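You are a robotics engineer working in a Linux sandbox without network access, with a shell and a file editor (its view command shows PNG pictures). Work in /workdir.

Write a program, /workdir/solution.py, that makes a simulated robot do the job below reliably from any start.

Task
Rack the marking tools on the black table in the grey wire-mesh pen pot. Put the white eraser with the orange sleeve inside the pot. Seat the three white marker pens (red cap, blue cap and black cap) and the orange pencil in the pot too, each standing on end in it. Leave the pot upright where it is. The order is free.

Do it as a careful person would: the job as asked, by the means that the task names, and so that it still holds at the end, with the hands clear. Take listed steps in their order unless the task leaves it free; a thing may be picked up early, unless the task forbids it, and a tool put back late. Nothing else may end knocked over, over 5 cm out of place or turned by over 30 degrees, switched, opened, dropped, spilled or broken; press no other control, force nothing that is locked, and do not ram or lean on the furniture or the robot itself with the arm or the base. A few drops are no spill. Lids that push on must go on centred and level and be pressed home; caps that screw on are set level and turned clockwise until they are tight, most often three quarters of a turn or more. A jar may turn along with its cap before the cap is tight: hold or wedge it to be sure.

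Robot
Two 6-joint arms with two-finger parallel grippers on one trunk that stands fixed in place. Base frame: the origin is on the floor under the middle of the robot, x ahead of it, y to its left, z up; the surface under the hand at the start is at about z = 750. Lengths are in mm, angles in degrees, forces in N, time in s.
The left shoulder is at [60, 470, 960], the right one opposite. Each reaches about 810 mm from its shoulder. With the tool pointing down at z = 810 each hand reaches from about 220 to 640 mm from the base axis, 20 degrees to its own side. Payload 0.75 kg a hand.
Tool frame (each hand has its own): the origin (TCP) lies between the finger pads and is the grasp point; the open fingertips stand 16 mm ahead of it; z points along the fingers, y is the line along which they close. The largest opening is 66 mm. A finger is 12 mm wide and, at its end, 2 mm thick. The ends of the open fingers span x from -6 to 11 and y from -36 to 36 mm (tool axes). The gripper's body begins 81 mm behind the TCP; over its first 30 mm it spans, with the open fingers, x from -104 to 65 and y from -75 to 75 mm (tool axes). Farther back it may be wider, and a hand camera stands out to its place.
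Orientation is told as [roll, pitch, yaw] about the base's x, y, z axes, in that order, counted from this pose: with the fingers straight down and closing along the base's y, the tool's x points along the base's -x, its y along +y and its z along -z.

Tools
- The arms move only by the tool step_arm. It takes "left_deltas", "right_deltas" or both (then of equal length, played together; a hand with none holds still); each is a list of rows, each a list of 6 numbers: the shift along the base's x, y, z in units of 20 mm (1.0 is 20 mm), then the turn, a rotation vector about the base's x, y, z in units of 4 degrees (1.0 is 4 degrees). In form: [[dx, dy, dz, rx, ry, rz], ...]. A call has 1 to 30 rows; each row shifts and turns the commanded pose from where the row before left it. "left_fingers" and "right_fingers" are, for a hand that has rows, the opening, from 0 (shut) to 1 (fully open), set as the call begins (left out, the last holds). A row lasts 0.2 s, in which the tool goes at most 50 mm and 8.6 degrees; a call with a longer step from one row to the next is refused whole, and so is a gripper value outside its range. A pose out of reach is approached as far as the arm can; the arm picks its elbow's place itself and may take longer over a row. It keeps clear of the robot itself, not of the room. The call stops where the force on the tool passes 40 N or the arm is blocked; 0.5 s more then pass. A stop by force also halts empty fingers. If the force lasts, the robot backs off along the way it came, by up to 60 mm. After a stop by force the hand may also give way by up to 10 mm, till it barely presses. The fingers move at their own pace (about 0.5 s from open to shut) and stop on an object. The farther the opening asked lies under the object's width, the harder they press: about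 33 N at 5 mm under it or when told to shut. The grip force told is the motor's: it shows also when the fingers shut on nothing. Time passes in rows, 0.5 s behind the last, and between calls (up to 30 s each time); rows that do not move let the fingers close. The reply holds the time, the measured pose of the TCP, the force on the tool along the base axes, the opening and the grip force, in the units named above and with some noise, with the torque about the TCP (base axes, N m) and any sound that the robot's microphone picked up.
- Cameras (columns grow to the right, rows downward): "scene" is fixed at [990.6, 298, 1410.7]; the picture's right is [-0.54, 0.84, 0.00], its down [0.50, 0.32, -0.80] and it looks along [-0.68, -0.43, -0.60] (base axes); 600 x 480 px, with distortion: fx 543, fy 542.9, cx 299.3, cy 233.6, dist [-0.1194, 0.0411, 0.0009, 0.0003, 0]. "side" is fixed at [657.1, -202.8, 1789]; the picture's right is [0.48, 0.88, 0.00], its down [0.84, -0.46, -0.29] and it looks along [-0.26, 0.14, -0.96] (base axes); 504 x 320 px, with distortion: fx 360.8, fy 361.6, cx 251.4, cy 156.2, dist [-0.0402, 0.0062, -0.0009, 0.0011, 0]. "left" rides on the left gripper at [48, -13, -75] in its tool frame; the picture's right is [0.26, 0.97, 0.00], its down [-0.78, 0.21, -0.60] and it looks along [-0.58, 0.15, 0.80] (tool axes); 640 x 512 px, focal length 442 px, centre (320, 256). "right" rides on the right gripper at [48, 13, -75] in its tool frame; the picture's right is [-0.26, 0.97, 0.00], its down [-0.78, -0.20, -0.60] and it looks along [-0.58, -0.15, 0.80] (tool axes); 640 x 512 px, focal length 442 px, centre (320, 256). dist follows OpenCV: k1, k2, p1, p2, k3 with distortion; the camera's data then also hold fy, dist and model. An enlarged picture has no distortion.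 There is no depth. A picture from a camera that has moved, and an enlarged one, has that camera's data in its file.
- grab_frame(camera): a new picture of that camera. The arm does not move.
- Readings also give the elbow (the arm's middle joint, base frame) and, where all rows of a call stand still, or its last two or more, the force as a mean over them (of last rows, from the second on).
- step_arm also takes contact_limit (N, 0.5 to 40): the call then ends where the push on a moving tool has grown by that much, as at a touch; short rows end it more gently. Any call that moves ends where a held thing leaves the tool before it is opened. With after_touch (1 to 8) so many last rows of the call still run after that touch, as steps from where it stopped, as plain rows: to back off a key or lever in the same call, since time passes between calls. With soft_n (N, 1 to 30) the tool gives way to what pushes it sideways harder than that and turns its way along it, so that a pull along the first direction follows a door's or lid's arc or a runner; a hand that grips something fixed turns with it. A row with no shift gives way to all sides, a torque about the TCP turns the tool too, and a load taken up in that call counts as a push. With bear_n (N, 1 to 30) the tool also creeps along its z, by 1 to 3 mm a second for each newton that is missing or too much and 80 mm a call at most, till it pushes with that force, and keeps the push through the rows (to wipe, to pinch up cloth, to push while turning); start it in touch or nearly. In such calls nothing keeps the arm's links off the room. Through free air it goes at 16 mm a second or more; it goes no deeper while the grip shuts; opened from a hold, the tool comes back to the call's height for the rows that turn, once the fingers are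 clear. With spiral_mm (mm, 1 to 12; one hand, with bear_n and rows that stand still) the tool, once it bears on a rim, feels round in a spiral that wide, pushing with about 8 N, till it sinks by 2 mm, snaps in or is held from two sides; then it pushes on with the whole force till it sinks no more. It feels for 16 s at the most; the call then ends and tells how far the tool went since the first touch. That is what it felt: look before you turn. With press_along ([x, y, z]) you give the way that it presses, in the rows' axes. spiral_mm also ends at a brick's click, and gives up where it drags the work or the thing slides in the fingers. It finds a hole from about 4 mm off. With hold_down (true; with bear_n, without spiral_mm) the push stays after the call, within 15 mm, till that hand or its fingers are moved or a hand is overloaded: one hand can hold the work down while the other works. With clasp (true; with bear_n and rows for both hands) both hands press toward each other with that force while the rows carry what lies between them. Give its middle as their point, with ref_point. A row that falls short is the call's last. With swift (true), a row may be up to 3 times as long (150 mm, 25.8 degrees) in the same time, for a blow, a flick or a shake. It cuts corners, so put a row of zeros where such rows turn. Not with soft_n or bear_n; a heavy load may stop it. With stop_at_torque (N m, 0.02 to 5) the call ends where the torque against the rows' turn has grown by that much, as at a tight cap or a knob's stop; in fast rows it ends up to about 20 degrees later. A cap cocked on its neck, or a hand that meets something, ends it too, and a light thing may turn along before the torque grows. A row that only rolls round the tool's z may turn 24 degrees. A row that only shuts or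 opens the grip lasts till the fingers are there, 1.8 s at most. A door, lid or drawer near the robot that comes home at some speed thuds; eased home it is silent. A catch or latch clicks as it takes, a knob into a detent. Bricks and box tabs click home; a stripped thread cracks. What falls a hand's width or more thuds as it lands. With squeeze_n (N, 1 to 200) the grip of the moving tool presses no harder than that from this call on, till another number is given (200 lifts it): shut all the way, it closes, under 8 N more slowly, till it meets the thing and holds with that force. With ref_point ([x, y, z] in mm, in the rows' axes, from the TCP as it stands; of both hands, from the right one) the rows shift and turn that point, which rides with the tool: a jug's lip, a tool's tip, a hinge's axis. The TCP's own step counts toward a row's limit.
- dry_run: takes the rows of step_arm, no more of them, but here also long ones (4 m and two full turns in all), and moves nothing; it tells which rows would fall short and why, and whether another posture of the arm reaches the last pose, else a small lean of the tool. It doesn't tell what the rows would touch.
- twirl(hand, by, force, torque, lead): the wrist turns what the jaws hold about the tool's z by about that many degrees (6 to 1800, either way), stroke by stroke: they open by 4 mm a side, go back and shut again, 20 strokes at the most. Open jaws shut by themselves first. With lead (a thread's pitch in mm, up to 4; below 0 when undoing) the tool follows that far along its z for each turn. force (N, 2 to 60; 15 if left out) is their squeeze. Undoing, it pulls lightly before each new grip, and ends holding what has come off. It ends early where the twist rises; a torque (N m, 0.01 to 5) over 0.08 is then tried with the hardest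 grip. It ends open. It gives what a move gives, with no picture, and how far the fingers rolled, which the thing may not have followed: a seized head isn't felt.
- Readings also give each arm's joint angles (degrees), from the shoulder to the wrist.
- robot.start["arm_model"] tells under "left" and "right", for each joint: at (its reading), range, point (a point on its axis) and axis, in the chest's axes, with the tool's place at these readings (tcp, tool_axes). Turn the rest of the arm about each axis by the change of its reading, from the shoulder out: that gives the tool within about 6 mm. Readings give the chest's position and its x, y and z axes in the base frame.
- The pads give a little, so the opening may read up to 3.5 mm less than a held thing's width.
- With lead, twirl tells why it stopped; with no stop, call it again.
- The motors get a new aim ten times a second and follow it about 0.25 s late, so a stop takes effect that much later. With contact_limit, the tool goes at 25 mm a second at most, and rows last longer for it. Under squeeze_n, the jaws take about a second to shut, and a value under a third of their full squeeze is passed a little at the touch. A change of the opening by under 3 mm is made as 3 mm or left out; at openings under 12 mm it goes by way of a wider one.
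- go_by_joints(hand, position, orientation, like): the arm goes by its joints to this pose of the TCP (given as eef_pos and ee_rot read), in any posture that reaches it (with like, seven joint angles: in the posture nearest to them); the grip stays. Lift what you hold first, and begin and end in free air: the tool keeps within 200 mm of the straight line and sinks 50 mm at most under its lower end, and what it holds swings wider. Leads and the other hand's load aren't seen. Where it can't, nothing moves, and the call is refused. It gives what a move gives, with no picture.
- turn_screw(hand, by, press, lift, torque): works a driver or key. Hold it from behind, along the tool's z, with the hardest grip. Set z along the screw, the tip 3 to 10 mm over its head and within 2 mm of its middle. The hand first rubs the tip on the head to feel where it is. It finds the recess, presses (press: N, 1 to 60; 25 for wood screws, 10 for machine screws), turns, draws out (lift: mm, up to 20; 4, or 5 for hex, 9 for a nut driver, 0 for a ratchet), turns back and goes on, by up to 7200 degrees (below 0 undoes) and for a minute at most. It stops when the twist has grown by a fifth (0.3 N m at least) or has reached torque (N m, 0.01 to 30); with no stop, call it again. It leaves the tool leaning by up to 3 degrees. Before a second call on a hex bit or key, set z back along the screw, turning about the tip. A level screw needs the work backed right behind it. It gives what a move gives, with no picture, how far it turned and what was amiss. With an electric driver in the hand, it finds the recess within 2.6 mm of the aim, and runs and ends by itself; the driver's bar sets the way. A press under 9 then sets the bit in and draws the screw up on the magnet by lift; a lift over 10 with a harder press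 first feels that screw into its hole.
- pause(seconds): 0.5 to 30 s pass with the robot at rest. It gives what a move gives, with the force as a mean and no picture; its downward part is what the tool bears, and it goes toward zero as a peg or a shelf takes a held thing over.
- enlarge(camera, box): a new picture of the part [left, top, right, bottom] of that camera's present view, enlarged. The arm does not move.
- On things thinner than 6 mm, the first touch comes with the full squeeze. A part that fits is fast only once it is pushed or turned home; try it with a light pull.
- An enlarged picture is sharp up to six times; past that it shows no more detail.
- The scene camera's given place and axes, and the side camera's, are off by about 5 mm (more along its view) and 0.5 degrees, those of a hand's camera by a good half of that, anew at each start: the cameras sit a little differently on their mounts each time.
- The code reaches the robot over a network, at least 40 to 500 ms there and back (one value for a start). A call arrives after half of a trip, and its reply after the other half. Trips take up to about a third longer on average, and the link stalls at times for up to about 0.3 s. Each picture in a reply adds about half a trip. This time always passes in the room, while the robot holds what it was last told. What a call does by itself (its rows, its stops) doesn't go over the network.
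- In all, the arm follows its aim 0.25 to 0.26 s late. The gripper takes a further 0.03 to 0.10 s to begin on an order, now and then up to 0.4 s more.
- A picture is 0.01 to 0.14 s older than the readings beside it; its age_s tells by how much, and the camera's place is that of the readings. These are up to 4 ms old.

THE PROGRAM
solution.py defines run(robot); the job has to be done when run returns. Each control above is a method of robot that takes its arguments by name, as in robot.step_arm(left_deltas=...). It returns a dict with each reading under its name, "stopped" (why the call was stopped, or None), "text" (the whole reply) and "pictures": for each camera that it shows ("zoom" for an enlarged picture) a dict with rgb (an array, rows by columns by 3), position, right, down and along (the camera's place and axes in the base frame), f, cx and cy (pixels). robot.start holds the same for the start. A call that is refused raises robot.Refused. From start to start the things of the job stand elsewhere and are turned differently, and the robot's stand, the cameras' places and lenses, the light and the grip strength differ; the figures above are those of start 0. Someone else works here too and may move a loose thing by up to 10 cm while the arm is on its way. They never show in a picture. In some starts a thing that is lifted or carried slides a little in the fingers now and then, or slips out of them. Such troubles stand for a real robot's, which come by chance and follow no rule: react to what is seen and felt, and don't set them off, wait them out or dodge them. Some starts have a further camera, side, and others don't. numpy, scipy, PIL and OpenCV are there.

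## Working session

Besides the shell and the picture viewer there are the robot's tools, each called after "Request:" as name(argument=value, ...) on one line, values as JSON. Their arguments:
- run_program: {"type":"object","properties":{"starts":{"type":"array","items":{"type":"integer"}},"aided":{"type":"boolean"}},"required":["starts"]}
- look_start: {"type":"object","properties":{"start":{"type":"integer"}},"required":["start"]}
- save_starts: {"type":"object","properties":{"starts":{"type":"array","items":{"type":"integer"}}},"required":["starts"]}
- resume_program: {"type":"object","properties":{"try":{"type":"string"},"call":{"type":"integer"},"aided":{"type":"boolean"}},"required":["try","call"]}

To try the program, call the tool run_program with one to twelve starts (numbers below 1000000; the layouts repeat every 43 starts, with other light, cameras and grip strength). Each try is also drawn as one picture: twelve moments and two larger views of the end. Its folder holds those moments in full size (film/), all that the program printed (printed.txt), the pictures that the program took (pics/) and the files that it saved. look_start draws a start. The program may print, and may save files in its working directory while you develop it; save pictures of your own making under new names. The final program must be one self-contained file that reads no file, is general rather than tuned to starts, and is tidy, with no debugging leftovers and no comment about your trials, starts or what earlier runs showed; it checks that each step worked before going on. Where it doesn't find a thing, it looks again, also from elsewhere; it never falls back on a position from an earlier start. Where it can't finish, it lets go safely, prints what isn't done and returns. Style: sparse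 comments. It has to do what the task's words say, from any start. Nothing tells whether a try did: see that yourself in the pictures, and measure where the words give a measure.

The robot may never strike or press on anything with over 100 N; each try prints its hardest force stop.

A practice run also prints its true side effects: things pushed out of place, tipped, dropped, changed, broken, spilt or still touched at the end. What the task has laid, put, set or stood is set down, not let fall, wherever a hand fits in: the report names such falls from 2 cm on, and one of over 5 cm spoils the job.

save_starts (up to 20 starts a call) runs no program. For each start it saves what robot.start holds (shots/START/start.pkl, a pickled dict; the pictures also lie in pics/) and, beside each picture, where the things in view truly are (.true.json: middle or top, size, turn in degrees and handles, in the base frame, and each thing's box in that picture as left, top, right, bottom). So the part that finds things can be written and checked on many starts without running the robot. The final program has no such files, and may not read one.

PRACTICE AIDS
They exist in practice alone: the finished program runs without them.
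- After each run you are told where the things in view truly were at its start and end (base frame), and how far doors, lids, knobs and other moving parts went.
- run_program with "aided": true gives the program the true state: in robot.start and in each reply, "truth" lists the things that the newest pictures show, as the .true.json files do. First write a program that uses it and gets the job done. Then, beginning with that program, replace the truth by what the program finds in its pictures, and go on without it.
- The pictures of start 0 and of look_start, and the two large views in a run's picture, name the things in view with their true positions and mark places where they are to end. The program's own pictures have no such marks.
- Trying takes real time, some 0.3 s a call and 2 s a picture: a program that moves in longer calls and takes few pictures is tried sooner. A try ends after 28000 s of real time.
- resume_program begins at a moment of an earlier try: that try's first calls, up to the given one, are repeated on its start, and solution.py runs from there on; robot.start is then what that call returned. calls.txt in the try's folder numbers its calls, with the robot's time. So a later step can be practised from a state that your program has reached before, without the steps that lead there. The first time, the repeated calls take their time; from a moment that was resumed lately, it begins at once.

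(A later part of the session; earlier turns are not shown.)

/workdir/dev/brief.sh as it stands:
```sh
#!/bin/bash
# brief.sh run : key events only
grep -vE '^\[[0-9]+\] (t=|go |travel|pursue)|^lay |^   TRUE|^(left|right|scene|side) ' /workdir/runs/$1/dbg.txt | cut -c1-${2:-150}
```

Request:
run_program(starts=[14,10,1,16,17,18,19,20,21,22], aided=true)

```text
start 14: the program ran to its end; ended at 900 s after 459 calls; force stops 0; side effects: none; picture: runs/013_start14/film.png
truly, at the start (base frame, mm): eraser middle [420.0, -127.0, 756.0], turned -152.0 degrees; pen pot middle [500.0, 35.0, 799.0], turned -54.0 degrees; marker pen middle [601.0, 77.0, 759.0], turned 72.0 degrees; marker pen middle [441.0, 196.0, 759.0], turned -124.0 degrees; marker pen middle [417.0, -251.0, 759.0], turned 135.0 degrees; orange pencil middle [387.0, 31.0, 753.0], turned -130.0 degrees; white tailor's chalk middle [350.0, -146.0, 753.0], turned -90.0 degrees
truly, at the end (base frame, mm): eraser middle [502.0, 25.0, 785.0], turned -34.0 degrees; pen pot middle [495.0, 36.0, 799.0], turned -52.0 degrees; marker pen middle [515.0, 44.0, 821.0], turned -66.0 degrees; marker pen middle [479.0, 20.0, 821.0], turned -80.0 degrees; marker pen middle [483.0, 46.0, 821.0], turned 77.0 degrees; orange pencil middle [501.0, 62.0, 818.0], turned 78.0 degrees
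the pencil isn't where it was | cpu 126 calls 459 pictures 153 attempts {'eraser': 3, 'pencil': 3, 're

start 10: the program ran to its end; ended at 627 s after 328 calls; force stops 0; side effects: none; picture: runs/013_start10/film.png
truly, at the start (base frame, mm): eraser middle [464.0, -377.0, 756.0], turned -6.0 degrees; pen pot middle [400.0, -192.0, 799.0], turned -90.0 degrees; marker pen middle [483.0, 7.0, 759.0], turned -116.0 degrees; marker pen middle [299.0, 93.0, 759.0], turned 46.0 degrees; marker pen middle [292.0, -402.0, 759.0], turned 83.0 degrees; orange pencil middle [280.0, -162.0, 753.0], turned -69.0 degrees; white tailor's chalk middle [250.0, -392.0, 753.0], turned -90.0 degrees; narrow cloth offcut middle [615.0, -379.0, 751.0], its own corners [[544.0, -325.0, 751.0], [599.0, -428.0, 752.0], [682.0, -399.0, 750.0], [684.0, -345.0, 762.0]], 100% lying open; curl of ravelled yarn middle [652.0, -353.0, 755.0], its own corners [[653.0, -341.0, 753.0], [639.0, -354.0, 751.0], [648.0, -364.0, 755.0], [670.0, -356.0, 760.0]], 100% lying open; frayed cloth sliver middle [659.0, -332.0, 756.0], its own corners [[646.0, -320.0, 751.0], [666.0, -350.0, 762.0], [668.0, -345.0, 761.0], [655.0, -321.0, 753.0]], 100% lying open
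truly, at the end (base frame, mm): eraser middle [398.0, -188.0, 785.0], turned 104.0 degrees; pen pot middle [399.0, -193.0, 799.0], turned -90.0 degrees; marker pen middle [415.0, -186.0, 821.0], turned -45.0 degrees; marker pen middle [378.0, -187.0, 821.0], turned -91.0 degrees; marker pen middle [402.0, -218.0, 821.0], turned 62.0 degrees; orange pencil middle [392.0, -173.0, 810.0], turned 11.0 degrees; white tailor's chalk middle [250.0, -392.0, 753.0], turned -90.0 degrees
cpu 100 calls 328 pictures 108 attempts {'eraser': 2, 'pencil': 2, 're

start 1: the program ran to its end; ended at 715 s after 347 calls; force stops 0; side effects: none; picture: runs/013_start1/film.png
truly, at the start (base frame, mm): eraser middle [555.0, -109.0, 756.0], turned 82.0 degrees; pen pot middle [450.0, 112.0, 799.0], turned -90.0 degrees; marker pen middle [561.0, 199.0, 759.0], turned 13.0 degrees; marker pen middle [395.0, 285.0, 759.0], turned 52.0 degrees; marker pen middle [356.0, -208.0, 759.0], turned 1.0 degrees; orange pencil middle [255.0, -13.0, 753.0], turned 71.0 degrees; white tailor's chalk middle [300.0, -88.0, 753.0], turned -90.0 degrees
truly, at the end (base frame, mm): eraser middle [471.0, 120.0, 785.0], turned 127.0 degrees; pen pot middle [449.0, 113.0, 799.0], turned -91.0 degrees; marker pen middle [468.0, 97.0, 821.0], turned -108.0 degrees; marker pen middle [444.0, 90.0, 821.0], turned 3.0 degrees; marker pen middle [431.0, 123.0, 821.0], turned 32.0 degrees; orange pencil middle [448.0, 139.0, 817.0], turned 91.0 degrees
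cpu 134 calls 347 pictures 117 attempts {'eraser': 2, 'pencil': 1, 're

start 16: the program ran to its end; ended at 734 s after 390 calls; force stops 0; side effects: none; picture: runs/013_start16/film.png
truly, at the start (base frame, mm): eraser middle [367.0, -205.0, 756.0], turned 175.0 degrees; pen pot middle [450.0, -61.0, 799.0], turned -90.0 degrees; marker pen middle [563.0, 156.0, 759.0], turned -137.0 degrees; marker pen middle [395.0, 78.0, 759.0], turned -133.0 degrees; marker pen middle [457.0, -268.0, 759.0], turned -167.0 degrees; orange pencil middle [301.0, -63.0, 753.0], turned 88.0 degrees; white tailor's chalk middle [300.0, -261.0, 753.0], turned -90.0 degrees
truly, at the end (base frame, mm): eraser middle [459.0, -60.0, 785.0], turned 115.0 degrees; pen pot middle [451.0, -63.0, 799.0], turned -89.0 degrees; marker pen middle [450.0, -40.0, 821.0], turned -99.0 degrees; marker pen middle [467.0, -82.0, 821.0], turned -79.0 degrees; marker pen middle [435.0, -74.0, 821.0], turned -29.0 degrees; orange pencil middle [425.0, -62.0, 816.0], turned 19.0 degrees; white tailor's chalk middle [300.0, -261.0, 753.0], turned -90.0 degrees
the eraser isn't where it was | [294] TEXT ['stopped in row 1 (right hand): the held thing left the to | the right arm stopped: stopped in row 1 (right hand): the held thing l | cpu 121 calls 390 pictures 134 attempts {'eraser': 3, 'pencil': 3, 're

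start 17: the program ran to its end; ended at 761 s after 428 calls; force stops 1, the hardest at 40 N; side effects: none; picture: runs/013_start17/film.png
truly, at the start (base frame, mm): eraser middle [578.0, 66.0, 756.0], turned -106.0 degrees; pen pot middle [630.0, 172.0, 799.0], turned -138.0 degrees; marker pen middle [531.0, 308.0, 759.0], turned -150.0 degrees; marker pen middle [383.0, 338.0, 759.0], turned 51.0 degrees; marker pen middle [365.0, -163.0, 759.0], turned -68.0 degrees; orange pencil middle [363.0, 10.0, 753.0], turned 174.0 degrees; white tailor's chalk middle [350.0, -67.0, 753.0], turned -90.0 degrees
truly, at the end (base frame, mm): eraser middle [593.0, 61.0, 756.0], turned -106.0 degrees; pen pot middle [630.0, 172.0, 799.0], turned -138.0 degrees; marker pen middle [623.0, 178.0, 816.0], turned 159.0 degrees; marker pen middle [637.0, 150.0, 821.0], turned 3.0 degrees; marker pen middle [614.0, 159.0, 821.0], turned -65.0 degrees; orange pencil middle [636.0, 199.0, 818.0], turned 107.0 degrees
 the held thing lef | the blue marker isn't where it was | the black marker isn't where it was | there is no way to take the eraser now | there is no way to take the eraser now | there is no way to take the eraser now | there is no way to take the eraser now | there is no way to take the eraser now | there is no way to take the eraser now | there is no way to take the eraser now | there is no way to take the eraser now | there is no way to take the eraser now | there is no way to take the eraser now | there is no way to take the eraser now | there is no way to take the eraser now | Not done: the eraser isn't in the pot. | cpu 93 calls 428 pictures 120 attempts {'eraser': 14, 'pencil': 1, 're

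start 18: the program ran to its end; ended at 558 s after 286 calls; force stops 0; side effects: none; picture: runs/013_start18/film.png
truly, at the start (base frame, mm): eraser middle [493.0, -52.0, 756.0], turned 73.0 degrees; pen pot middle [580.0, 186.0, 799.0], turned 9.0 degrees; marker pen middle [501.0, 277.0, 759.0], turned 176.0 degrees; marker pen middle [278.0, 375.0, 759.0], turned 104.0 degrees; marker pen middle [332.0, 67.0, 759.0], turned 17.0 degrees; orange pencil middle [340.0, 150.0, 753.0], turned 17.0 degrees; white tailor's chalk middle [300.0, -1.0, 753.0], turned -90.0 degrees
truly, at the end (base frame, mm): eraser middle [591.0, 169.0, 785.0], turned -160.0 degrees; pen pot middle [580.0, 186.0, 799.0], turned 9.0 degrees; marker pen middle [602.0, 189.0, 821.0], turned -71.0 degrees; marker pen middle [586.0, 208.0, 821.0], turned -63.0 degrees; marker pen middle [564.0, 184.0, 821.0], turned 3.0 degrees; orange pencil middle [570.0, 162.0, 817.0], turned 69.0 degrees
cpu 91 calls 286 pictures 96 attempts {'eraser': 2, 'pencil': 1, 'red

start 19: the program ran to its end; ended at 573 s after 291 calls; force stops 0; side effects: none; picture: runs/013_start19/film.png
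truly, at the start (base frame, mm): eraser middle [537.0, -352.0, 756.0], turned 154.0 degrees; pen pot middle [500.0, -124.0, 799.0], turned -90.0 degrees; marker pen middle [587.0, 99.0, 759.0], turned 98.0 degrees; marker pen middle [423.0, -25.0, 759.0], turned -12.0 degrees; marker pen middle [421.0, -214.0, 759.0], turned -84.0 degrees; orange pencil middle [328.0, -264.0, 753.0], turned 163.0 degrees; white tailor's chalk middle [350.0, -324.0, 753.0], turned -90.0 degrees; narrow cloth offcut middle [715.0, -329.0, 751.0], its own corners [[645.0, -275.0, 751.0], [699.0, -378.0, 752.0], [782.0, -349.0, 750.0], [784.0, -295.0, 762.0]], 100% lying open
truly, at the end (base frame, mm): eraser middle [505.0, -120.0, 785.0], turned -62.0 degrees; pen pot middle [500.0, -124.0, 799.0], turned -90.0 degrees; marker pen middle [488.0, -105.0, 821.0], turned -26.0 degrees; marker pen middle [524.0, -130.0, 821.0], turned 73.0 degrees; marker pen middle [491.0, -146.0, 821.0], turned -10.0 degrees; orange pencil middle [474.0, -125.0, 817.0], turned -8.0 degrees; white tailor's chalk middle [350.0, -324.0, 753.0], turned -90.0 degrees
cpu 86 calls 291 pictures 93 attempts {'eraser': 2, 'pencil': 1, 'red

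start 20: the program ran to its end; ended at 626 s after 357 calls; force stops 0; side effects: none; picture: runs/013_start20/film.png
truly, at the start (base frame, mm): eraser middle [529.0, -32.0, 756.0], turned -76.0 degrees; pen pot middle [581.0, 128.0, 799.0], turned -154.0 degrees; marker pen middle [712.0, 240.0, 759.0], turned 177.0 degrees; marker pen middle [443.0, 317.0, 759.0], turned -129.0 degrees; marker pen middle [588.0, -51.0, 759.0], turned -103.0 degrees; orange pencil middle [381.0, 46.0, 753.0], turned 20.0 degrees; white tailor's chalk middle [386.0, -100.0, 753.0], turned -90.0 degrees
truly, at the end (base frame, mm): eraser middle [599.0, 115.0, 785.0], turned 79.0 degrees; pen pot middle [581.0, 127.0, 799.0], turned -155.0 degrees; marker pen middle [599.0, 141.0, 821.0], turned -72.0 degrees; marker pen middle [576.0, 104.0, 821.0], turned -5.0 degrees; marker pen middle [564.0, 122.0, 821.0], turned -87.0 degrees; orange pencil middle [580.0, 154.0, 817.0], turned -86.0 degrees
the red marker isn't where it was | cpu 116 calls 357 pictures 117 attempts {'eraser': 2, 'pencil': 1, 're

start 21: the program ran to its end; ended at 854 s after 424 calls; force stops 0; side effects: none; picture: runs/013_start21/film.png
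truly, at the start (base frame, mm): eraser middle [593.0, -215.0, 756.0], turned 79.0 degrees; pen pot middle [500.0, -104.0, 799.0], turned -90.0 degrees; marker pen middle [555.0, 139.0, 759.0], turned 109.0 degrees; marker pen middle [479.0, 81.0, 759.0], turned -106.0 degrees; marker pen middle [438.0, -372.0, 759.0], turned 56.0 degrees; orange pencil middle [388.0, -142.0, 753.0], turned 106.0 degrees; white tailor's chalk middle [350.0, -304.0, 753.0], turned -90.0 degrees
truly, at the end (base frame, mm): eraser middle [503.0, -97.0, 785.0], turned 128.0 degrees; pen pot middle [500.0, -104.0, 799.0], turned -90.0 degrees; marker pen middle [522.0, -106.0, 821.0], turned -27.0 degrees; marker pen middle [513.0, -125.0, 821.0], turned 64.0 degrees; marker pen middle [438.0, -372.0, 759.0], turned 56.0 degrees; orange pencil middle [490.0, -89.0, 808.0], turned 27.0 degrees; white tailor's chalk middle [350.0, -304.0, 753.0], turned -90.0 degrees
e black marker | the black marker isn't where it was | the black marker isn't where it was | the fingers missed the black marker | the black marker isn't where it was | the black marker isn't where it was | there is no way to take the black marker now | there is no way to take the black marker now | there is no way to take the black marker now | there is no way to take the black marker now | there is no way to take the black marker now | there is no way to take the black marker now | there is no way to take the black marker now | there is no way to take the black marker now | Not done: the black marker isn't in the pot. | cpu 137 calls 424 pictures 133 attempts {'eraser': 2, 'pencil': 1, 're

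start 22: the program ran to its end; ended at 751 s after 377 calls; force stops 0; side effects: none; picture: runs/013_start22/film.png
truly, at the start (base frame, mm): eraser middle [537.0, -218.0, 756.0], turned 128.0 degrees; pen pot middle [455.0, 41.0, 799.0], turned -165.0 degrees; marker pen middle [589.0, 213.0, 759.0], turned -51.0 degrees; marker pen middle [295.0, 225.0, 759.0], turned 8.0 degrees; marker pen middle [421.0, -145.0, 759.0], turned -123.0 degrees; orange pencil middle [291.0, -14.0, 753.0], turned 55.0 degrees; white tailor's chalk middle [330.0, -150.0, 753.0], turned -90.0 degrees
truly, at the end (base frame, mm): eraser middle [465.0, 60.0, 785.0], turned -122.0 degrees; pen pot middle [455.0, 41.0, 799.0], turned -164.0 degrees; marker pen middle [478.0, 34.0, 821.0], turned -104.0 degrees; marker pen middle [458.0, 18.0, 821.0], turned 19.0 degrees; marker pen middle [438.0, 49.0, 821.0], turned 9.0 degrees; orange pencil middle [439.0, 19.0, 818.0], turned -141.0 degrees
something is in the way of the eraser | cpu 106 calls 377 pictures 116 attempts {'eraser': 3, 'pencil': 1, 're
```

```bash
cd /workdir/dev && ./brief.sh 013_start17 220 | head -120
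```

```text
[1] jump left
[2] jump right
===== eraser
plan left cost 3.8 lay slant -102 tool [570.  63. 773.] az -112 cpu 17
[40] touch 3.3 Fz 6.6
[41] grip 0 -> 0.0 tool [576.7  62.  780.8] lowest 763.8
[42] grip 38 -> 37.7 tool [575.6  63.3 776.7] lowest 753.3
the fingers missed the eraser
!!!!! RECOVER 42
===== eraser
plan left cost 6.0 lay slant -102 tool [574.  64. 773.] az -111 cpu 22
plan none
there is no way to take the eraser now
!!!!! RECOVER 49
===== red marker
plan left cost 0.0 pot slant 50 tool [483. 279. 767.] az 30 cpu 23
[62] touch 2.4 Fz 8.3
[63] grip 0 -> 19.2 tool [484.3 278.6 769.8] lowest 752.4
[65] STOP stopped in row 7 (left hand): the held thing left the tool; the commanded pose is now the measured one
[65] TEXT ['stopped in row 7 (left hand): the held thing left the tool; the commanded pose is now the measured one']
the left arm stopped: stopped in row 7 (left hand): the held thing left the tool; the commanded pose is now the measured one
!!!!! RECOVER 65
===== red marker
[70] jump left
plan left cost 0.0 pot slant 50 tool [473. 273. 767.] az 31 cpu 28
[84] touch 2.4 Fz 9.3
[85] STOP stopped in row 1 (left hand): the force on the tool passed its limit at 40 N (the readings are from after the stop); the commanded pose is now the measured one
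[86] grip 0 -> 19.2 tool [475.2 271.4 770. ] lowest 752.7
[94] jump left
lower pot cost 0.1 foot [22.5 -5.   0.2] top [ 22.5  -5.  135.2] az -59
[118] grip 27 -> 27.1 tool [648.  178.2 878.4] lowest 865.5
===== blue marker
plan left cost 0.1 pot slant 50 tool [347. 294. 767.] az 52 cpu 39
the blue marker isn't where it was
!!!!! RECOVER 131
===== blue marker
plan left cost 0.2 pot slant 50 tool [365. 302. 767.] az -129 cpu 40
[148] touch 2.2 Fz 11.0
[149] grip 0 -> 19.2 tool [365.7 304.1 769.5] lowest 752.1
lower pot cost 0.2 foot [  5.  -22.5   0.4] top [  5.  -22.5 135.4] az -0
[172] grip 26 -> 26.2 tool [625.1 152.  881.5] lowest 868.8
===== black marker
plan right cost 0.8 lay slant -102 tool [ 352. -127.  767.] az -68 cpu 52
[206] touch 0.8 Fz 7.2
[207] grip 0 -> 15.8 tool [ 353.  -126.1  767.9] lowest 750.5
lower lay cost 0.9 foot [ 328.6 -277.5  759. ] top [ 331.4 -142.5  759. ] az -90
[225] grip 28 -> 28.8 tool [ 332.5 -212.2  768.1] lowest 750.7
===== black marker
plan left cost 0.6 pot slant 50 tool [ 333. -149.  767.] az -91 cpu 57
the black marker isn't where it was
!!!!! RECOVER 234
===== black marker
plan right cost 0.7 lay slant -102 tool [ 332. -251.  767.] az -91 cpu 58
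[253] touch -0.4 Fz 7.1
[254] grip 0 -> 15.6 tool [ 333.5 -252.3  767. ] lowest 749.7
lower lay cost 0.7 foot [ 329.6 -142.5  759. ] top [ 330.4 -277.5  759. ] az -90
[269] grip 27 -> 26.6 tool [ 331.  -211.7  769.7] lowest 752.3
===== black marker
plan left cost 2.6 pot slant 50 tool [ 330. -150.  767.] az -89 cpu 61
[290] touch 1.6 Fz 0.6
[291] grip 0 -> 15.8 tool [ 332.7 -148.9  768.8] lowest 751.4
lower pot cost 0.4 foot [-20.  -12.5   0.8] top [-20.  -12.5 135.8] az -60
[322] grip 27 -> 26.6 tool [603.9 167.5 879.2] lowest 866.6
===== pencil
plan left cost 1.4 pot slant 58 tool [317.  15. 768.] az -5 cpu 65
[347] touch 0.8 Fz 10.0
[348] grip 0 -> 6.7 tool [316.6  12.5 768.7] lowest 750.9
lower pot cost 0.7 foot [ 5.  15.   0.9] top [  5.   32.8 127.7] az -76
[371] grip 16 -> 16.6 tool [631.9 215.6 857.6] lowest 848.0
===== eraser
plan none
there is no way to take the eraser now
!!!!! RECOVER 380
===== eraser
plan none
there is no way to take the eraser now
!!!!! RECOVER 384
===== eraser
plan none
there is no way to take the eraser now
!!!!! RECOVER 388
===== eraser
plan none
there is no way to take the eraser now
!!!!! RECOVER 392
===== eraser
plan none
there is no way to take the eraser now
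!!!!! RECOVER 396
===== eraser
plan none
there is no way to take the eraser now
!!!!! RECOVER 400
===== eraser
plan none
there is no way to take the eraser now
!!!!! RECOVER 404
===== eraser
plan none
there is no way to take the eraser now
!!!!! RECOVER 408
===== eraser
plan none
there is no way to take the eraser now
!!!!! RECOVER 412
===== eraser
plan none
there is no way to take the eraser now
!!!!! RECOVER 416
===== eraser
plan none
there is no way to take the eraser now
!!!!! RECOVER 420
===== eraser
plan none
there is no way to take the eraser now
!!!!! RECOVER 424
strays []
Not done: the eraser isn't in the pot.
cpu 93 calls 428 pictures 120 attempts {'eraser': 14, 'pencil': 1, 'red marker': 2, 'blue marker': 2, 'black marker': 4}
```

```bash
cd /workdir/dev && cat i_plan.py
```

```text
# ---------------------------------------------------------------- planning

STAND_FRONT, STAND_TOP = 178, 845
AZIMUTHS = np.radians(np.arange(-165, 181, 15))
SAFE_LOW, SAFE_HIGH = vec(305, -400), vec(590, 300)


class Room:
    """What the hands have to keep clear of."""

    def __init__(self, belief, skip=(), bumps=()):
        self.pot = belief.pose("pot").p if "pot" in belief.base else None
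        self.balls = np.vstack([*belief.balls(skip).values(), *bumps, (0, 0, 0, 1.0)])

    def gap(self, balls, table=True):
        (x, y, z), r = balls[:, :3].T, balls[:, 3]
        gaps = [np.maximum(x - STAND_FRONT, z - STAND_TOP), np.maximum(np.hypot(x - 60, np.abs(y) - 470) - 100, z - 1000),
                (cdist(balls[:, :3], self.balls[:, :3]) - self.balls[:, 3]).min(1)]
        if table:
            gaps.append(z - TABLE)
        if self.pot is not None:
            gaps.append(wall_gap(x - self.pot[0], y - self.pot[1], z))
        return float((np.min(gaps, 0) - r).min())

    def veiled(self, eye, points):
        """The share of these points on the table that the eye sees only through the pot."""
        if self.pot is None or not len(points):
            return 0.0
        t = np.linspace(0, POT.height / (eye[2] - TABLE), 12)[:, None, None]
        return (norm((points + t * (eye - points) - self.pot)[..., :2], axis=2) < POT.radius + 5).any(0).mean()

    def arm_gap(self, hand, q, tool, carried=None):
        balls = [finger_balls(FULL_OPENING), body_balls(hand)] + ([] if carried is None else [carried])
        return self.gap(np.vstack([placed(np.vstack(balls), tool), link_balls(hand, q)]))


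def wall_gap(x, y, z):
    across = np.hypot(x, y) - (POT.radius + POT.inner) / 2
    return np.hypot(across, np.maximum(z - TABLE - POT.height + 1.7, 0)) - 1.8


def route(belief, hand, goal, room, carried=None):
    """How far the shoulder has to rise on the way to a posture."""
    start, ts = belief.q[hand], np.linspace(0, 1, 25)
    best = (-math.inf, 0)
    for lift in np.radians([0, 5, 10, 16, 24, 34, 46]):
        path = [between(start, goal, lift, t) for t in ts]
        gaps = np.array([room.arm_gap(hand, q, belief.tool(hand, q=q), carried) for q in path])
        wanted = np.minimum(35, np.minimum(gaps[0] - 4 + 150 * ts, gaps[-1] - 4 + 150 * (1 - ts)))
        best = max(best, (min((gaps - wanted).min(), 0), -lift))
        if best[0] >= 0:
            break
    return -best[1]


def viewpoint(belief, hand, target, azimuth, tilt, distance, rolled=False, watched=()):
    """The posture nearest to the wished one from which the hand's camera sees a target past the fingers."""
    best, room = (math.inf, None), Room(belief)
    for turn in np.radians([0, 20, -20, 45, -45, 75, -75, 110, -110, 150, -150]):
        for more in np.radians([0, 15, -20, 30, 45]):
            for farther in (0, 50, 110, 190):
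                R = pointing(azimuth + turn, tilt + more) @ rot_z(math.pi * rolled)
                ray = vec(48, 0, -75) + (distance + farther) * vec(-0.4, 0, 0.92)
                tool = Pose(target - R @ ray, R)
                q = belief.joints(hand, tool)
                cost = abs(turn) + 1.5 * abs(more) + farther / 120 + awkwardness(q)
                cost += 4 * room.veiled(tool(vec(48, 0, -75)), watched)
                if cost < best[0] and room.arm_gap(hand, q, tool) > 45:
                    best = (cost, q)
    return best[1]


def grip_width(name, grip):
    return 2 * float(SHAPES[name].half @ np.abs(grip.R[1]))


def squared(name, grip):
    """The grip as the closing fingers leave it: centred and flat against the pads."""
    k = 1 + np.argmax(np.abs(grip.R[1, 1:]))
    turn = turn_between(grip.R[:, k] * np.sign(grip.R[1, k]), vec(0, 1, 0))
    return Pose(grip.p * (1, 0, 1), rot_of(turn) @ grip.R)


def foot_of(name, grip):
    """The free end of a held thing and the direction from it to the fingers, in the tool frame."""
    back = grip.R[:, 0] * -math.copysign(1, grip.p @ grip.R[:, 0])
    return grip.p - back * SHAPES[name].length / 2, back


def slant_of(name, grip):
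    back = foot_of(name, grip)[1]
    return math.atan2(back[0], -back[2])


class Grasp:
    """The pose of a thing in the tool frame as the fingers reach it, and where it is to go next."""

    def __init__(self, name, grip, cost, goal, hand=None):
        self.name, self.grip, self.cost, self.goal, self.hand = name, grip, cost, goal, hand
        self.width = grip_width(name, squared(name, grip))
        self.opening = self.width + 16

    def tool(self, pose):
        return pose @ self.grip.inv()


def side_grip(name, pose, end, tilt, inset, rolled=False, lean=0):
    """The tool points along a lying thing, with its fingertips on the table at inset from one end."""
    along = -end * unit(pose.R[:, 0] * (1, 1, 0))
    leaning = rot_of(along * rad(lean))
    R = leaning @ pointing(heading(along), rad(tilt)) @ rot_z(math.pi * rolled)
    tool = Pose(pose.p - along * (SHAPES[name].length / 2 - inset) - R @ vec(-3 if rolled else 8, 0, 16), R)
    lowest = placed(finger_points(2 * SHAPES[name].radius + 16), tool)[:, 2].min()
    return tool.moved(leaning[:, 2] * (TABLE - lowest) / leaning[2, 2]).inv() @ pose


def top_grip(pose, way, tilt, rolled):
    """The tool takes the standing eraser from above, across its thin side."""
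    R = pointing(heading(way * pose.R[:, 1]), rad(tilt)) @ rot_z(math.pi * rolled)
    return Pose(pose.p + (Eraser.half[0] - 9) * UP - R @ vec(2.5, 0, 16), R).inv() @ pose


def onward_grasps(name, pose):
    """Grasps by one end, from which a thing goes into the pot or, if it is the lying eraser, onto its end."""
    if on_end(pose):
        return [Grasp(name, top_grip(pose, way, tilt, rolled), 0.3 * rolled, "pot")
                for way in (1, -1) for tilt in (16, 8, 23, 0, 31, 40) for rolled in (False, True)]
    if name == "eraser":
        return [Grasp(name, side_grip(name, pose, end, tilt, 9), abs(tilt - 42) / 30, "stand")
                for end in (1, -1) for tilt in (42, 48, 35)]
    return [Grasp(name, side_grip(name, pose, end, tilt, 22 if name == "pencil" and end > 0 else 13), abs(tilt - 40) / 60, "pot")
            for end in (1, -1) for tilt in (40, 47, 32, 24)]


def relay_grasps(name, pose):
    """Grasps that serve only to lay a thing down in a handier place."""
    if on_end(pose):
        return [Grasp(name, top_grip(pose, way, tilt, rolled), tilt / 60, "stand")
                for way in (1, -1) for tilt in (0, 16, 32, 46) for rolled in (False, True)]
    middle = SHAPES[name].length / 2
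    return [Grasp(name, side_grip(name, pose, end, tilt, inset, rolled, lean),
                  (lean / 15) ** 2 + 0.3 * rolled + 0.4 * (inset < middle) + abs(tilt - 12) / 80, "lay")
            for end in (1, -1) for tilt in (12, 0, 24, 36, 47) for inset in (middle, 0.3 * middle + 4)
            for rolled in (False, True) for lean in (0, 10, -10, 20, -20)]


class Placing:
    """Where a held thing is set down, the line along which it comes, and how far it keeps aside while it passes the rim."""

    def __init__(self, cost=math.inf, pose=None, way=UP, goal="pot", aside=0 * UP):
        self.cost, self.pose, self.way, self.goal, self.aside = cost, pose, way, goal, aside

    def tool(self, grip, height=0.0):
        return (self.pose @ grip.inv()).moved(self.way * height / self.way[2] + self.aside * (height > 60))


def line_gaps(room, feet, leans, radius):
    """The room about pens that stand at these places from the pot's middle, with these slopes."""
    near = room.balls[norm(room.balls[:, :2] - room.pot[:2], axis=1) < 70] - (*room.pot[:2], FLOOR, 0)
    gap = POT.inner - radius - np.maximum(norm(feet, axis=1), norm(feet + leans * (POT.height - POT.floor), axis=1))
    feet, ways = np.c_[feet, 0 * gap], unit(np.c_[leans + 0 * feet, 0 * gap + 1])
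    for ball in near:
        gap = np.minimum(gap, norm(np.cross(ball[:3] - feet, ways), axis=1) - ball[3] - radius)
    return gap


def free_lines(name, room, later):
    """Feet on the pot's floor and directions along which a pen goes in, with their costs."""
    r, depth = SHAPES[name].radius, POT.height - POT.floor
    spots = grid(32.5, 2.5)
    upright = line_gaps(room, spots, 0, r)
    spots = spots[(upright > min(upright.max() - 2, -6)) & (norm(spots, axis=1) < POT.inner - r - 0.5)]
    leans = np.array([(0, 0)] + [math.tan(rad(lean)) * bearing(rad(a))[:2] for lean in (4, 8, 12, 16) for a in range(0, 360, 30)])
    cost = np.zeros(len(spots))
    if later:
        others = grid(25, 5)
        others = others[norm(others, axis=1) < 26]
        kept = np.minimum(line_gaps(room, others, 0, 9), (cdist(spots, others) - 18) / 3)
        if later > 1:
            kept = np.minimum(np.minimum(kept[:, :, None], kept[:, None]), (cdist(others, others) - 18) / 3).max(2)
        cost = 0.2 * np.maximum(5.5 - kept.max(1), 0) ** 2
    feet, cost, leans = np.repeat(spots, len(leans), 0), np.repeat(cost, len(leans)), np.tile(leans, (len(spots), 1))
    gap, steep, top = line_gaps(room, feet, leans, r), norm(leans, axis=1), feet + leans * depth
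    ahead = (top * unit(leans)).sum(1)
    topple = np.sqrt(np.maximum(ahead ** 2 + (POT.inner - r) ** 2 - (top ** 2).sum(1), 0)) - ahead
    if name == "pencil":
        cost += np.where(steep > 0.1, 0.06 * topple + 1 - ahead / (norm(top, axis=1) + 1), 3)
    else:
        cost += np.where(steep > 0.1, 1 + 0.06 * topple, 8 * steep)
    cost += 0.25 * np.maximum(5.5 - gap, 0) ** 2
    if later:
        shoulder = min(SHOULDER.values(), key=lambda s: norm(s - room.pot))
        cost += 0.04 * (25 - feet @ unit(unit((room.pot - shoulder)[:2]) + (0.5, 0)))
    order = np.argsort(cost)
    kinds = np.c_[np.round(feet / 7.5), np.round(top / 12)][order]
    order = order[np.sort(np.unique(kinds, axis=0, return_index=True)[1])][:120]
    return [(cost[k] - cost.min(), vec(*(feet[k] + room.pot[:2]), FLOOR), unit(np.r_[leans[k], 1]))
            for k in order if gap[k] > min(gap.max() - 2, 0.5)]


class Planner:
    """Chooses grasps and placings for one thing, as the room stands now."""

    def __init__(self, eyes, name, bumps):
        self.belief, self.name, self.room = eyes.belief, name, Room(eyes.belief, [name], bumps)
        self.bare, self.clear, self.known = eyes.bare, eyes.clear, {}
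        later = sum("marker" in other and other not in eyes.racked and other != name for other in TOOLS)
        self.lines = None if name == "eraser" else free_lines(name, self.room, later)

    def hand_cost(self, hand, tool, opening, way=UP, rises=(0, 25, 60)):
        """Awkwardness and closeness to other things, in a pose and on the way down to it."""
        tools = [tool.moved(rise * way) for rise in rises]
        joints, cost = [], 0.0
        for raised in tools:
            joints.append(self.belief.joints(hand, raised))
            cost += awkwardness(joints[-1]) * 1.4 / len(rises)
            if cost == math.inf:
                return cost
        fingers = finger_points(opening)
        roomy = 6 if norm((tool.p - self.room.pot)[:2]) < 50 else 12
        for raised, q in zip(tools, joints):
            tips = self.room.gap(placed(fingers, raised), table=False)
            body = self.room.gap(np.vstack([placed(body_balls(hand), raised), link_balls(hand, q)])) if tips > 1.5 else 0
            if body < 6:
                return math.inf
            cost += max(0, 1 - tips / roomy) + max(0, 1 - body / 20)
        low = placed(fingers, tool)
        low = low[low[:, 2] < TABLE + 9]
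        return cost + (3 * max(0, 1 - self.clear(low).min() / 8) if len(low) else 0)

    def eraser_into_pot(self, hand, grip):
        """The eraser stays upright while the fingers take it as far down as they fit."""
        opening = grip_width("eraser", grip) + 5
        foot, back = foot_of("eraser", grip)
        R = pointing(0, slant_of("eraser", grip)) @ rot_z(math.pi)
        R = rot_of(turn_between(R @ back, UP)) @ R
        points = placed(np.vstack([finger_points(opening), placed(Eraser.balls, grip)]), Pose(-R @ foot, R))
        options = []
        for x, y in grid(24, 1.5)[np.abs(grid(24, 1.5)[:, 1]) < 5]:
            for drop in range(0, 28, 3):
                across, z = np.hypot(points[:, 0] + x, points[:, 1] + y), points[:, 2] + FLOOR + drop
                gap = (np.where((across > POT.inner) & (z < TABLE + POT.height), -9, wall_gap(across, 0, z)) - points[:, 3]).min()
                if gap > 1.6:
                    options.append((drop / 4 + 0.25 * max(4 - gap, 0) ** 2 + (20 - abs(x)) / 25, x, y, drop))
        best = Placing()
        for cost, x, y, drop in sorted(options)[:1]:
            slope = np.clip(R[0, 2] / R[2, 2], (-17 - x) / POT.height, (17 - x) / POT.height)
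            for azimuth in AZIMUTHS:
                tool = Pose(self.room.pot * (1, 1, 0), rot_z(azimuth)) @ Pose(vec(x, y, FLOOR + drop) - R @ foot, R)
                way = unit(slope * bearing(azimuth) + UP)
                total = cost + self.hand_cost(hand, tool, opening, way, (0, 15, 135))
                if total < best.cost:
                    best = Placing(total, tool @ grip, way)
        return best

    def pen_into_pot(self, hand, grip):
        foot, back = foot_of(self.name, grip)
        options = []
        for azimuth in AZIMUTHS:
            R = pointing(azimuth, slant_of(self.name, grip)) @ rot_z(math.pi)
            if min(awkwardness(self.belief.joints(hand, Pose(self.room.pot + 60 * UP + x * bearing(azimuth) - R @ foot, R)))
                   for x in (0, -25)) < 3:
                options += [(cost + drop / 6, R, spot + way * drop, way) for cost, spot, way in self.lines for drop in (0, 7, 14)]
        best = Placing()
        for cost, R, spot, way in sorted(options, key=lambda entry: entry[0]):
            if cost > best.cost - 0.1:
                break
            R = rot_of(turn_between(R @ back, way)) @ R
            tool = Pose(spot - R @ foot, R)
            cost += self.hand_cost(hand, tool, grip_width(self.name, grip) + 8, way, (0, 25, 150))
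            if cost < best.cost:
                shifts = grid(8, 1)
                gaps = line_gaps(self.room, (spot - self.room.pot)[:2] + shifts, way[:2] / way[2], SHAPES[self.name].radius)
                aside = shifts[np.argmax(np.minimum(gaps, 11) - 0.1 * norm(shifts, axis=1))]
                best = Placing(cost, tool @ grip, way, aside=np.r_[aside, 0])
        return best

    def onto_table(self, hand, grip, goal):
        """A bare spot from which the thing is easily taken further, lying or standing."""
        name, slant = self.name, slant_of(self.name, grip)
        if goal == "stand":
            R = pointing(0, slant) @ rot_z(math.pi)
        else:
            R = pointing(0, -slant % math.pi - math.pi / 2)
        rest = resting(name, Pose(R=R @ grip.R))
        if name != "eraser":
            rest = Pose(rest.p, rot_of(turn_between(R @ grip.R[:, 0], rest.R[:, 0])) @ R @ grip.R)
        opening = grip_width(name, grip) + 10
        rest = rest.moved(UP * max(0, TABLE - 1 - placed(finger_points(opening), rest @ grip.inv())[:, 2].min()))
        spots = grid(420, 30) + (450, 0)
        spots = spots[((spots > SAFE_LOW) & (spots < SAFE_HIGH)).all(1)]
        options, here = [], self.belief.pose(name).p
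        for azimuth in AZIMUTHS:
            balls = placed(SHAPES[name].balls, Pose(R=rot_z(azimuth) @ rest.R))[:, :2] + spots[:, None]
            others = cdist(balls.reshape(-1, 2), self.room.balls[:, :2]).min(1).reshape(len(spots), -1) - 9
            margin = np.min([self.bare(balls), others, norm(balls - self.room.pot[:2], axis=2) - POT.radius - 15,
                             (balls - SAFE_LOW).min(2) + 40, (SAFE_HIGH - balls).min(2) + 40], (0, 2)) - SHAPES[name].radius
            cost = 2.5 * np.maximum(1 - margin / 45, 0) + norm(spots - here[:2], axis=1) / 400
            options += [(c, azimuth, *spot) for c, spot in zip(cost[margin > 14], spots[margin > 14])]
        best, nexts = Placing(), onward_grasps(name, resting(name, rest))
        least = min(grasp.cost + self.onward_cost(taker, grasp, True) for taker in HANDS for grasp in nexts)
        tried = 0
        for cost, azimuth, x, y in sorted(options):
            if cost + least > best.cost - 0.5 - tried / 100 or least == math.inf:
                break
            pose = Pose((x, y, 0), rot_z(azimuth)) @ rest
            cost += self.hand_cost(hand, pose @ grip.inv(), opening)
            if cost < best.cost:
                tried += 1
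                cost += self.best_grasp(resting(name, pose), nexts, HANDS, best.cost - cost, rough=True)[0]
                if cost < best.cost:
                    best = Placing(cost, pose, UP, goal)
        return best

    def placing(self, hand, grip, goal):
        if goal != "pot":
            return self.onto_table(hand, grip, goal)
        return self.eraser_into_pot(hand, grip) if self.name == "eraser" else self.pen_into_pot(hand, grip)

    def onward_cost(self, hand, grasp, rough):
        grip = squared(self.name, grasp.grip)
        if grasp.goal != "pot" and rough:
            distances = {side: norm(self.room.pot - SHOULDER[side]) for side in HANDS}
            return 1 + min((distances[hand] - min(distances.values())) / 25, 2)
        if grasp.goal != "pot":
            return self.placing(hand, grip, grasp.goal).cost
        key = (hand, *np.round(foot_of(self.name, grip)[0]))
            self.known[key] = self.placing(hand, grip, "pot").cost

    def best_grasp(self, pose, grasps, hands, bound=math.inf, rough=False, tries=8):
        options = [(grasp.cost + self.hand_cost(hand, grasp.tool(pose), grasp.opening), hand, grasp)
                   for hand in hands for grasp in grasps if grasp.cost < bound]
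        best = (math.inf, None, None)
        for cost, hand, grasp in sorted(options, key=lambda entry: entry[0]):
            if cost >= min(best[0], bound) or tries <= 0 and best[1]:
                break
            tries -= 1
            cost += self.onward_cost(hand, grasp, rough)
            if cost < best[0]:
                best = (cost, hand, grasp)
        return best

    def grasp(self, hands, failed, relays):
        """The hand and the grasp, if any, that bring the thing into the pot most surely, shunning grasps that failed."""
        pose = self.belief.pose(self.name)
        direct, relay = onward_grasps(self.name, pose), relay_grasps(self.name, pose)
        for grasp in direct + relay:
            tool = grasp.tool(pose)
            grasp.cost += 2 * sum(norm(tool.p - other.p) < 20 and norm(tool.minus(other)[3:]) < 0.5 for other in failed)
        cost, hand, grasp = self.best_grasp(pose, direct, hands, tries=2 if direct[0].goal != "pot" else 8)
        detour = 2.5 + 3 * relays
        if cost > detour + 1:
            other = self.best_grasp(pose, relay, hands, cost - detour, tries=1)
            if other[0] + detour < cost:
                cost, hand, grasp = other
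        self.cost = cost
        return hand, grasp
```

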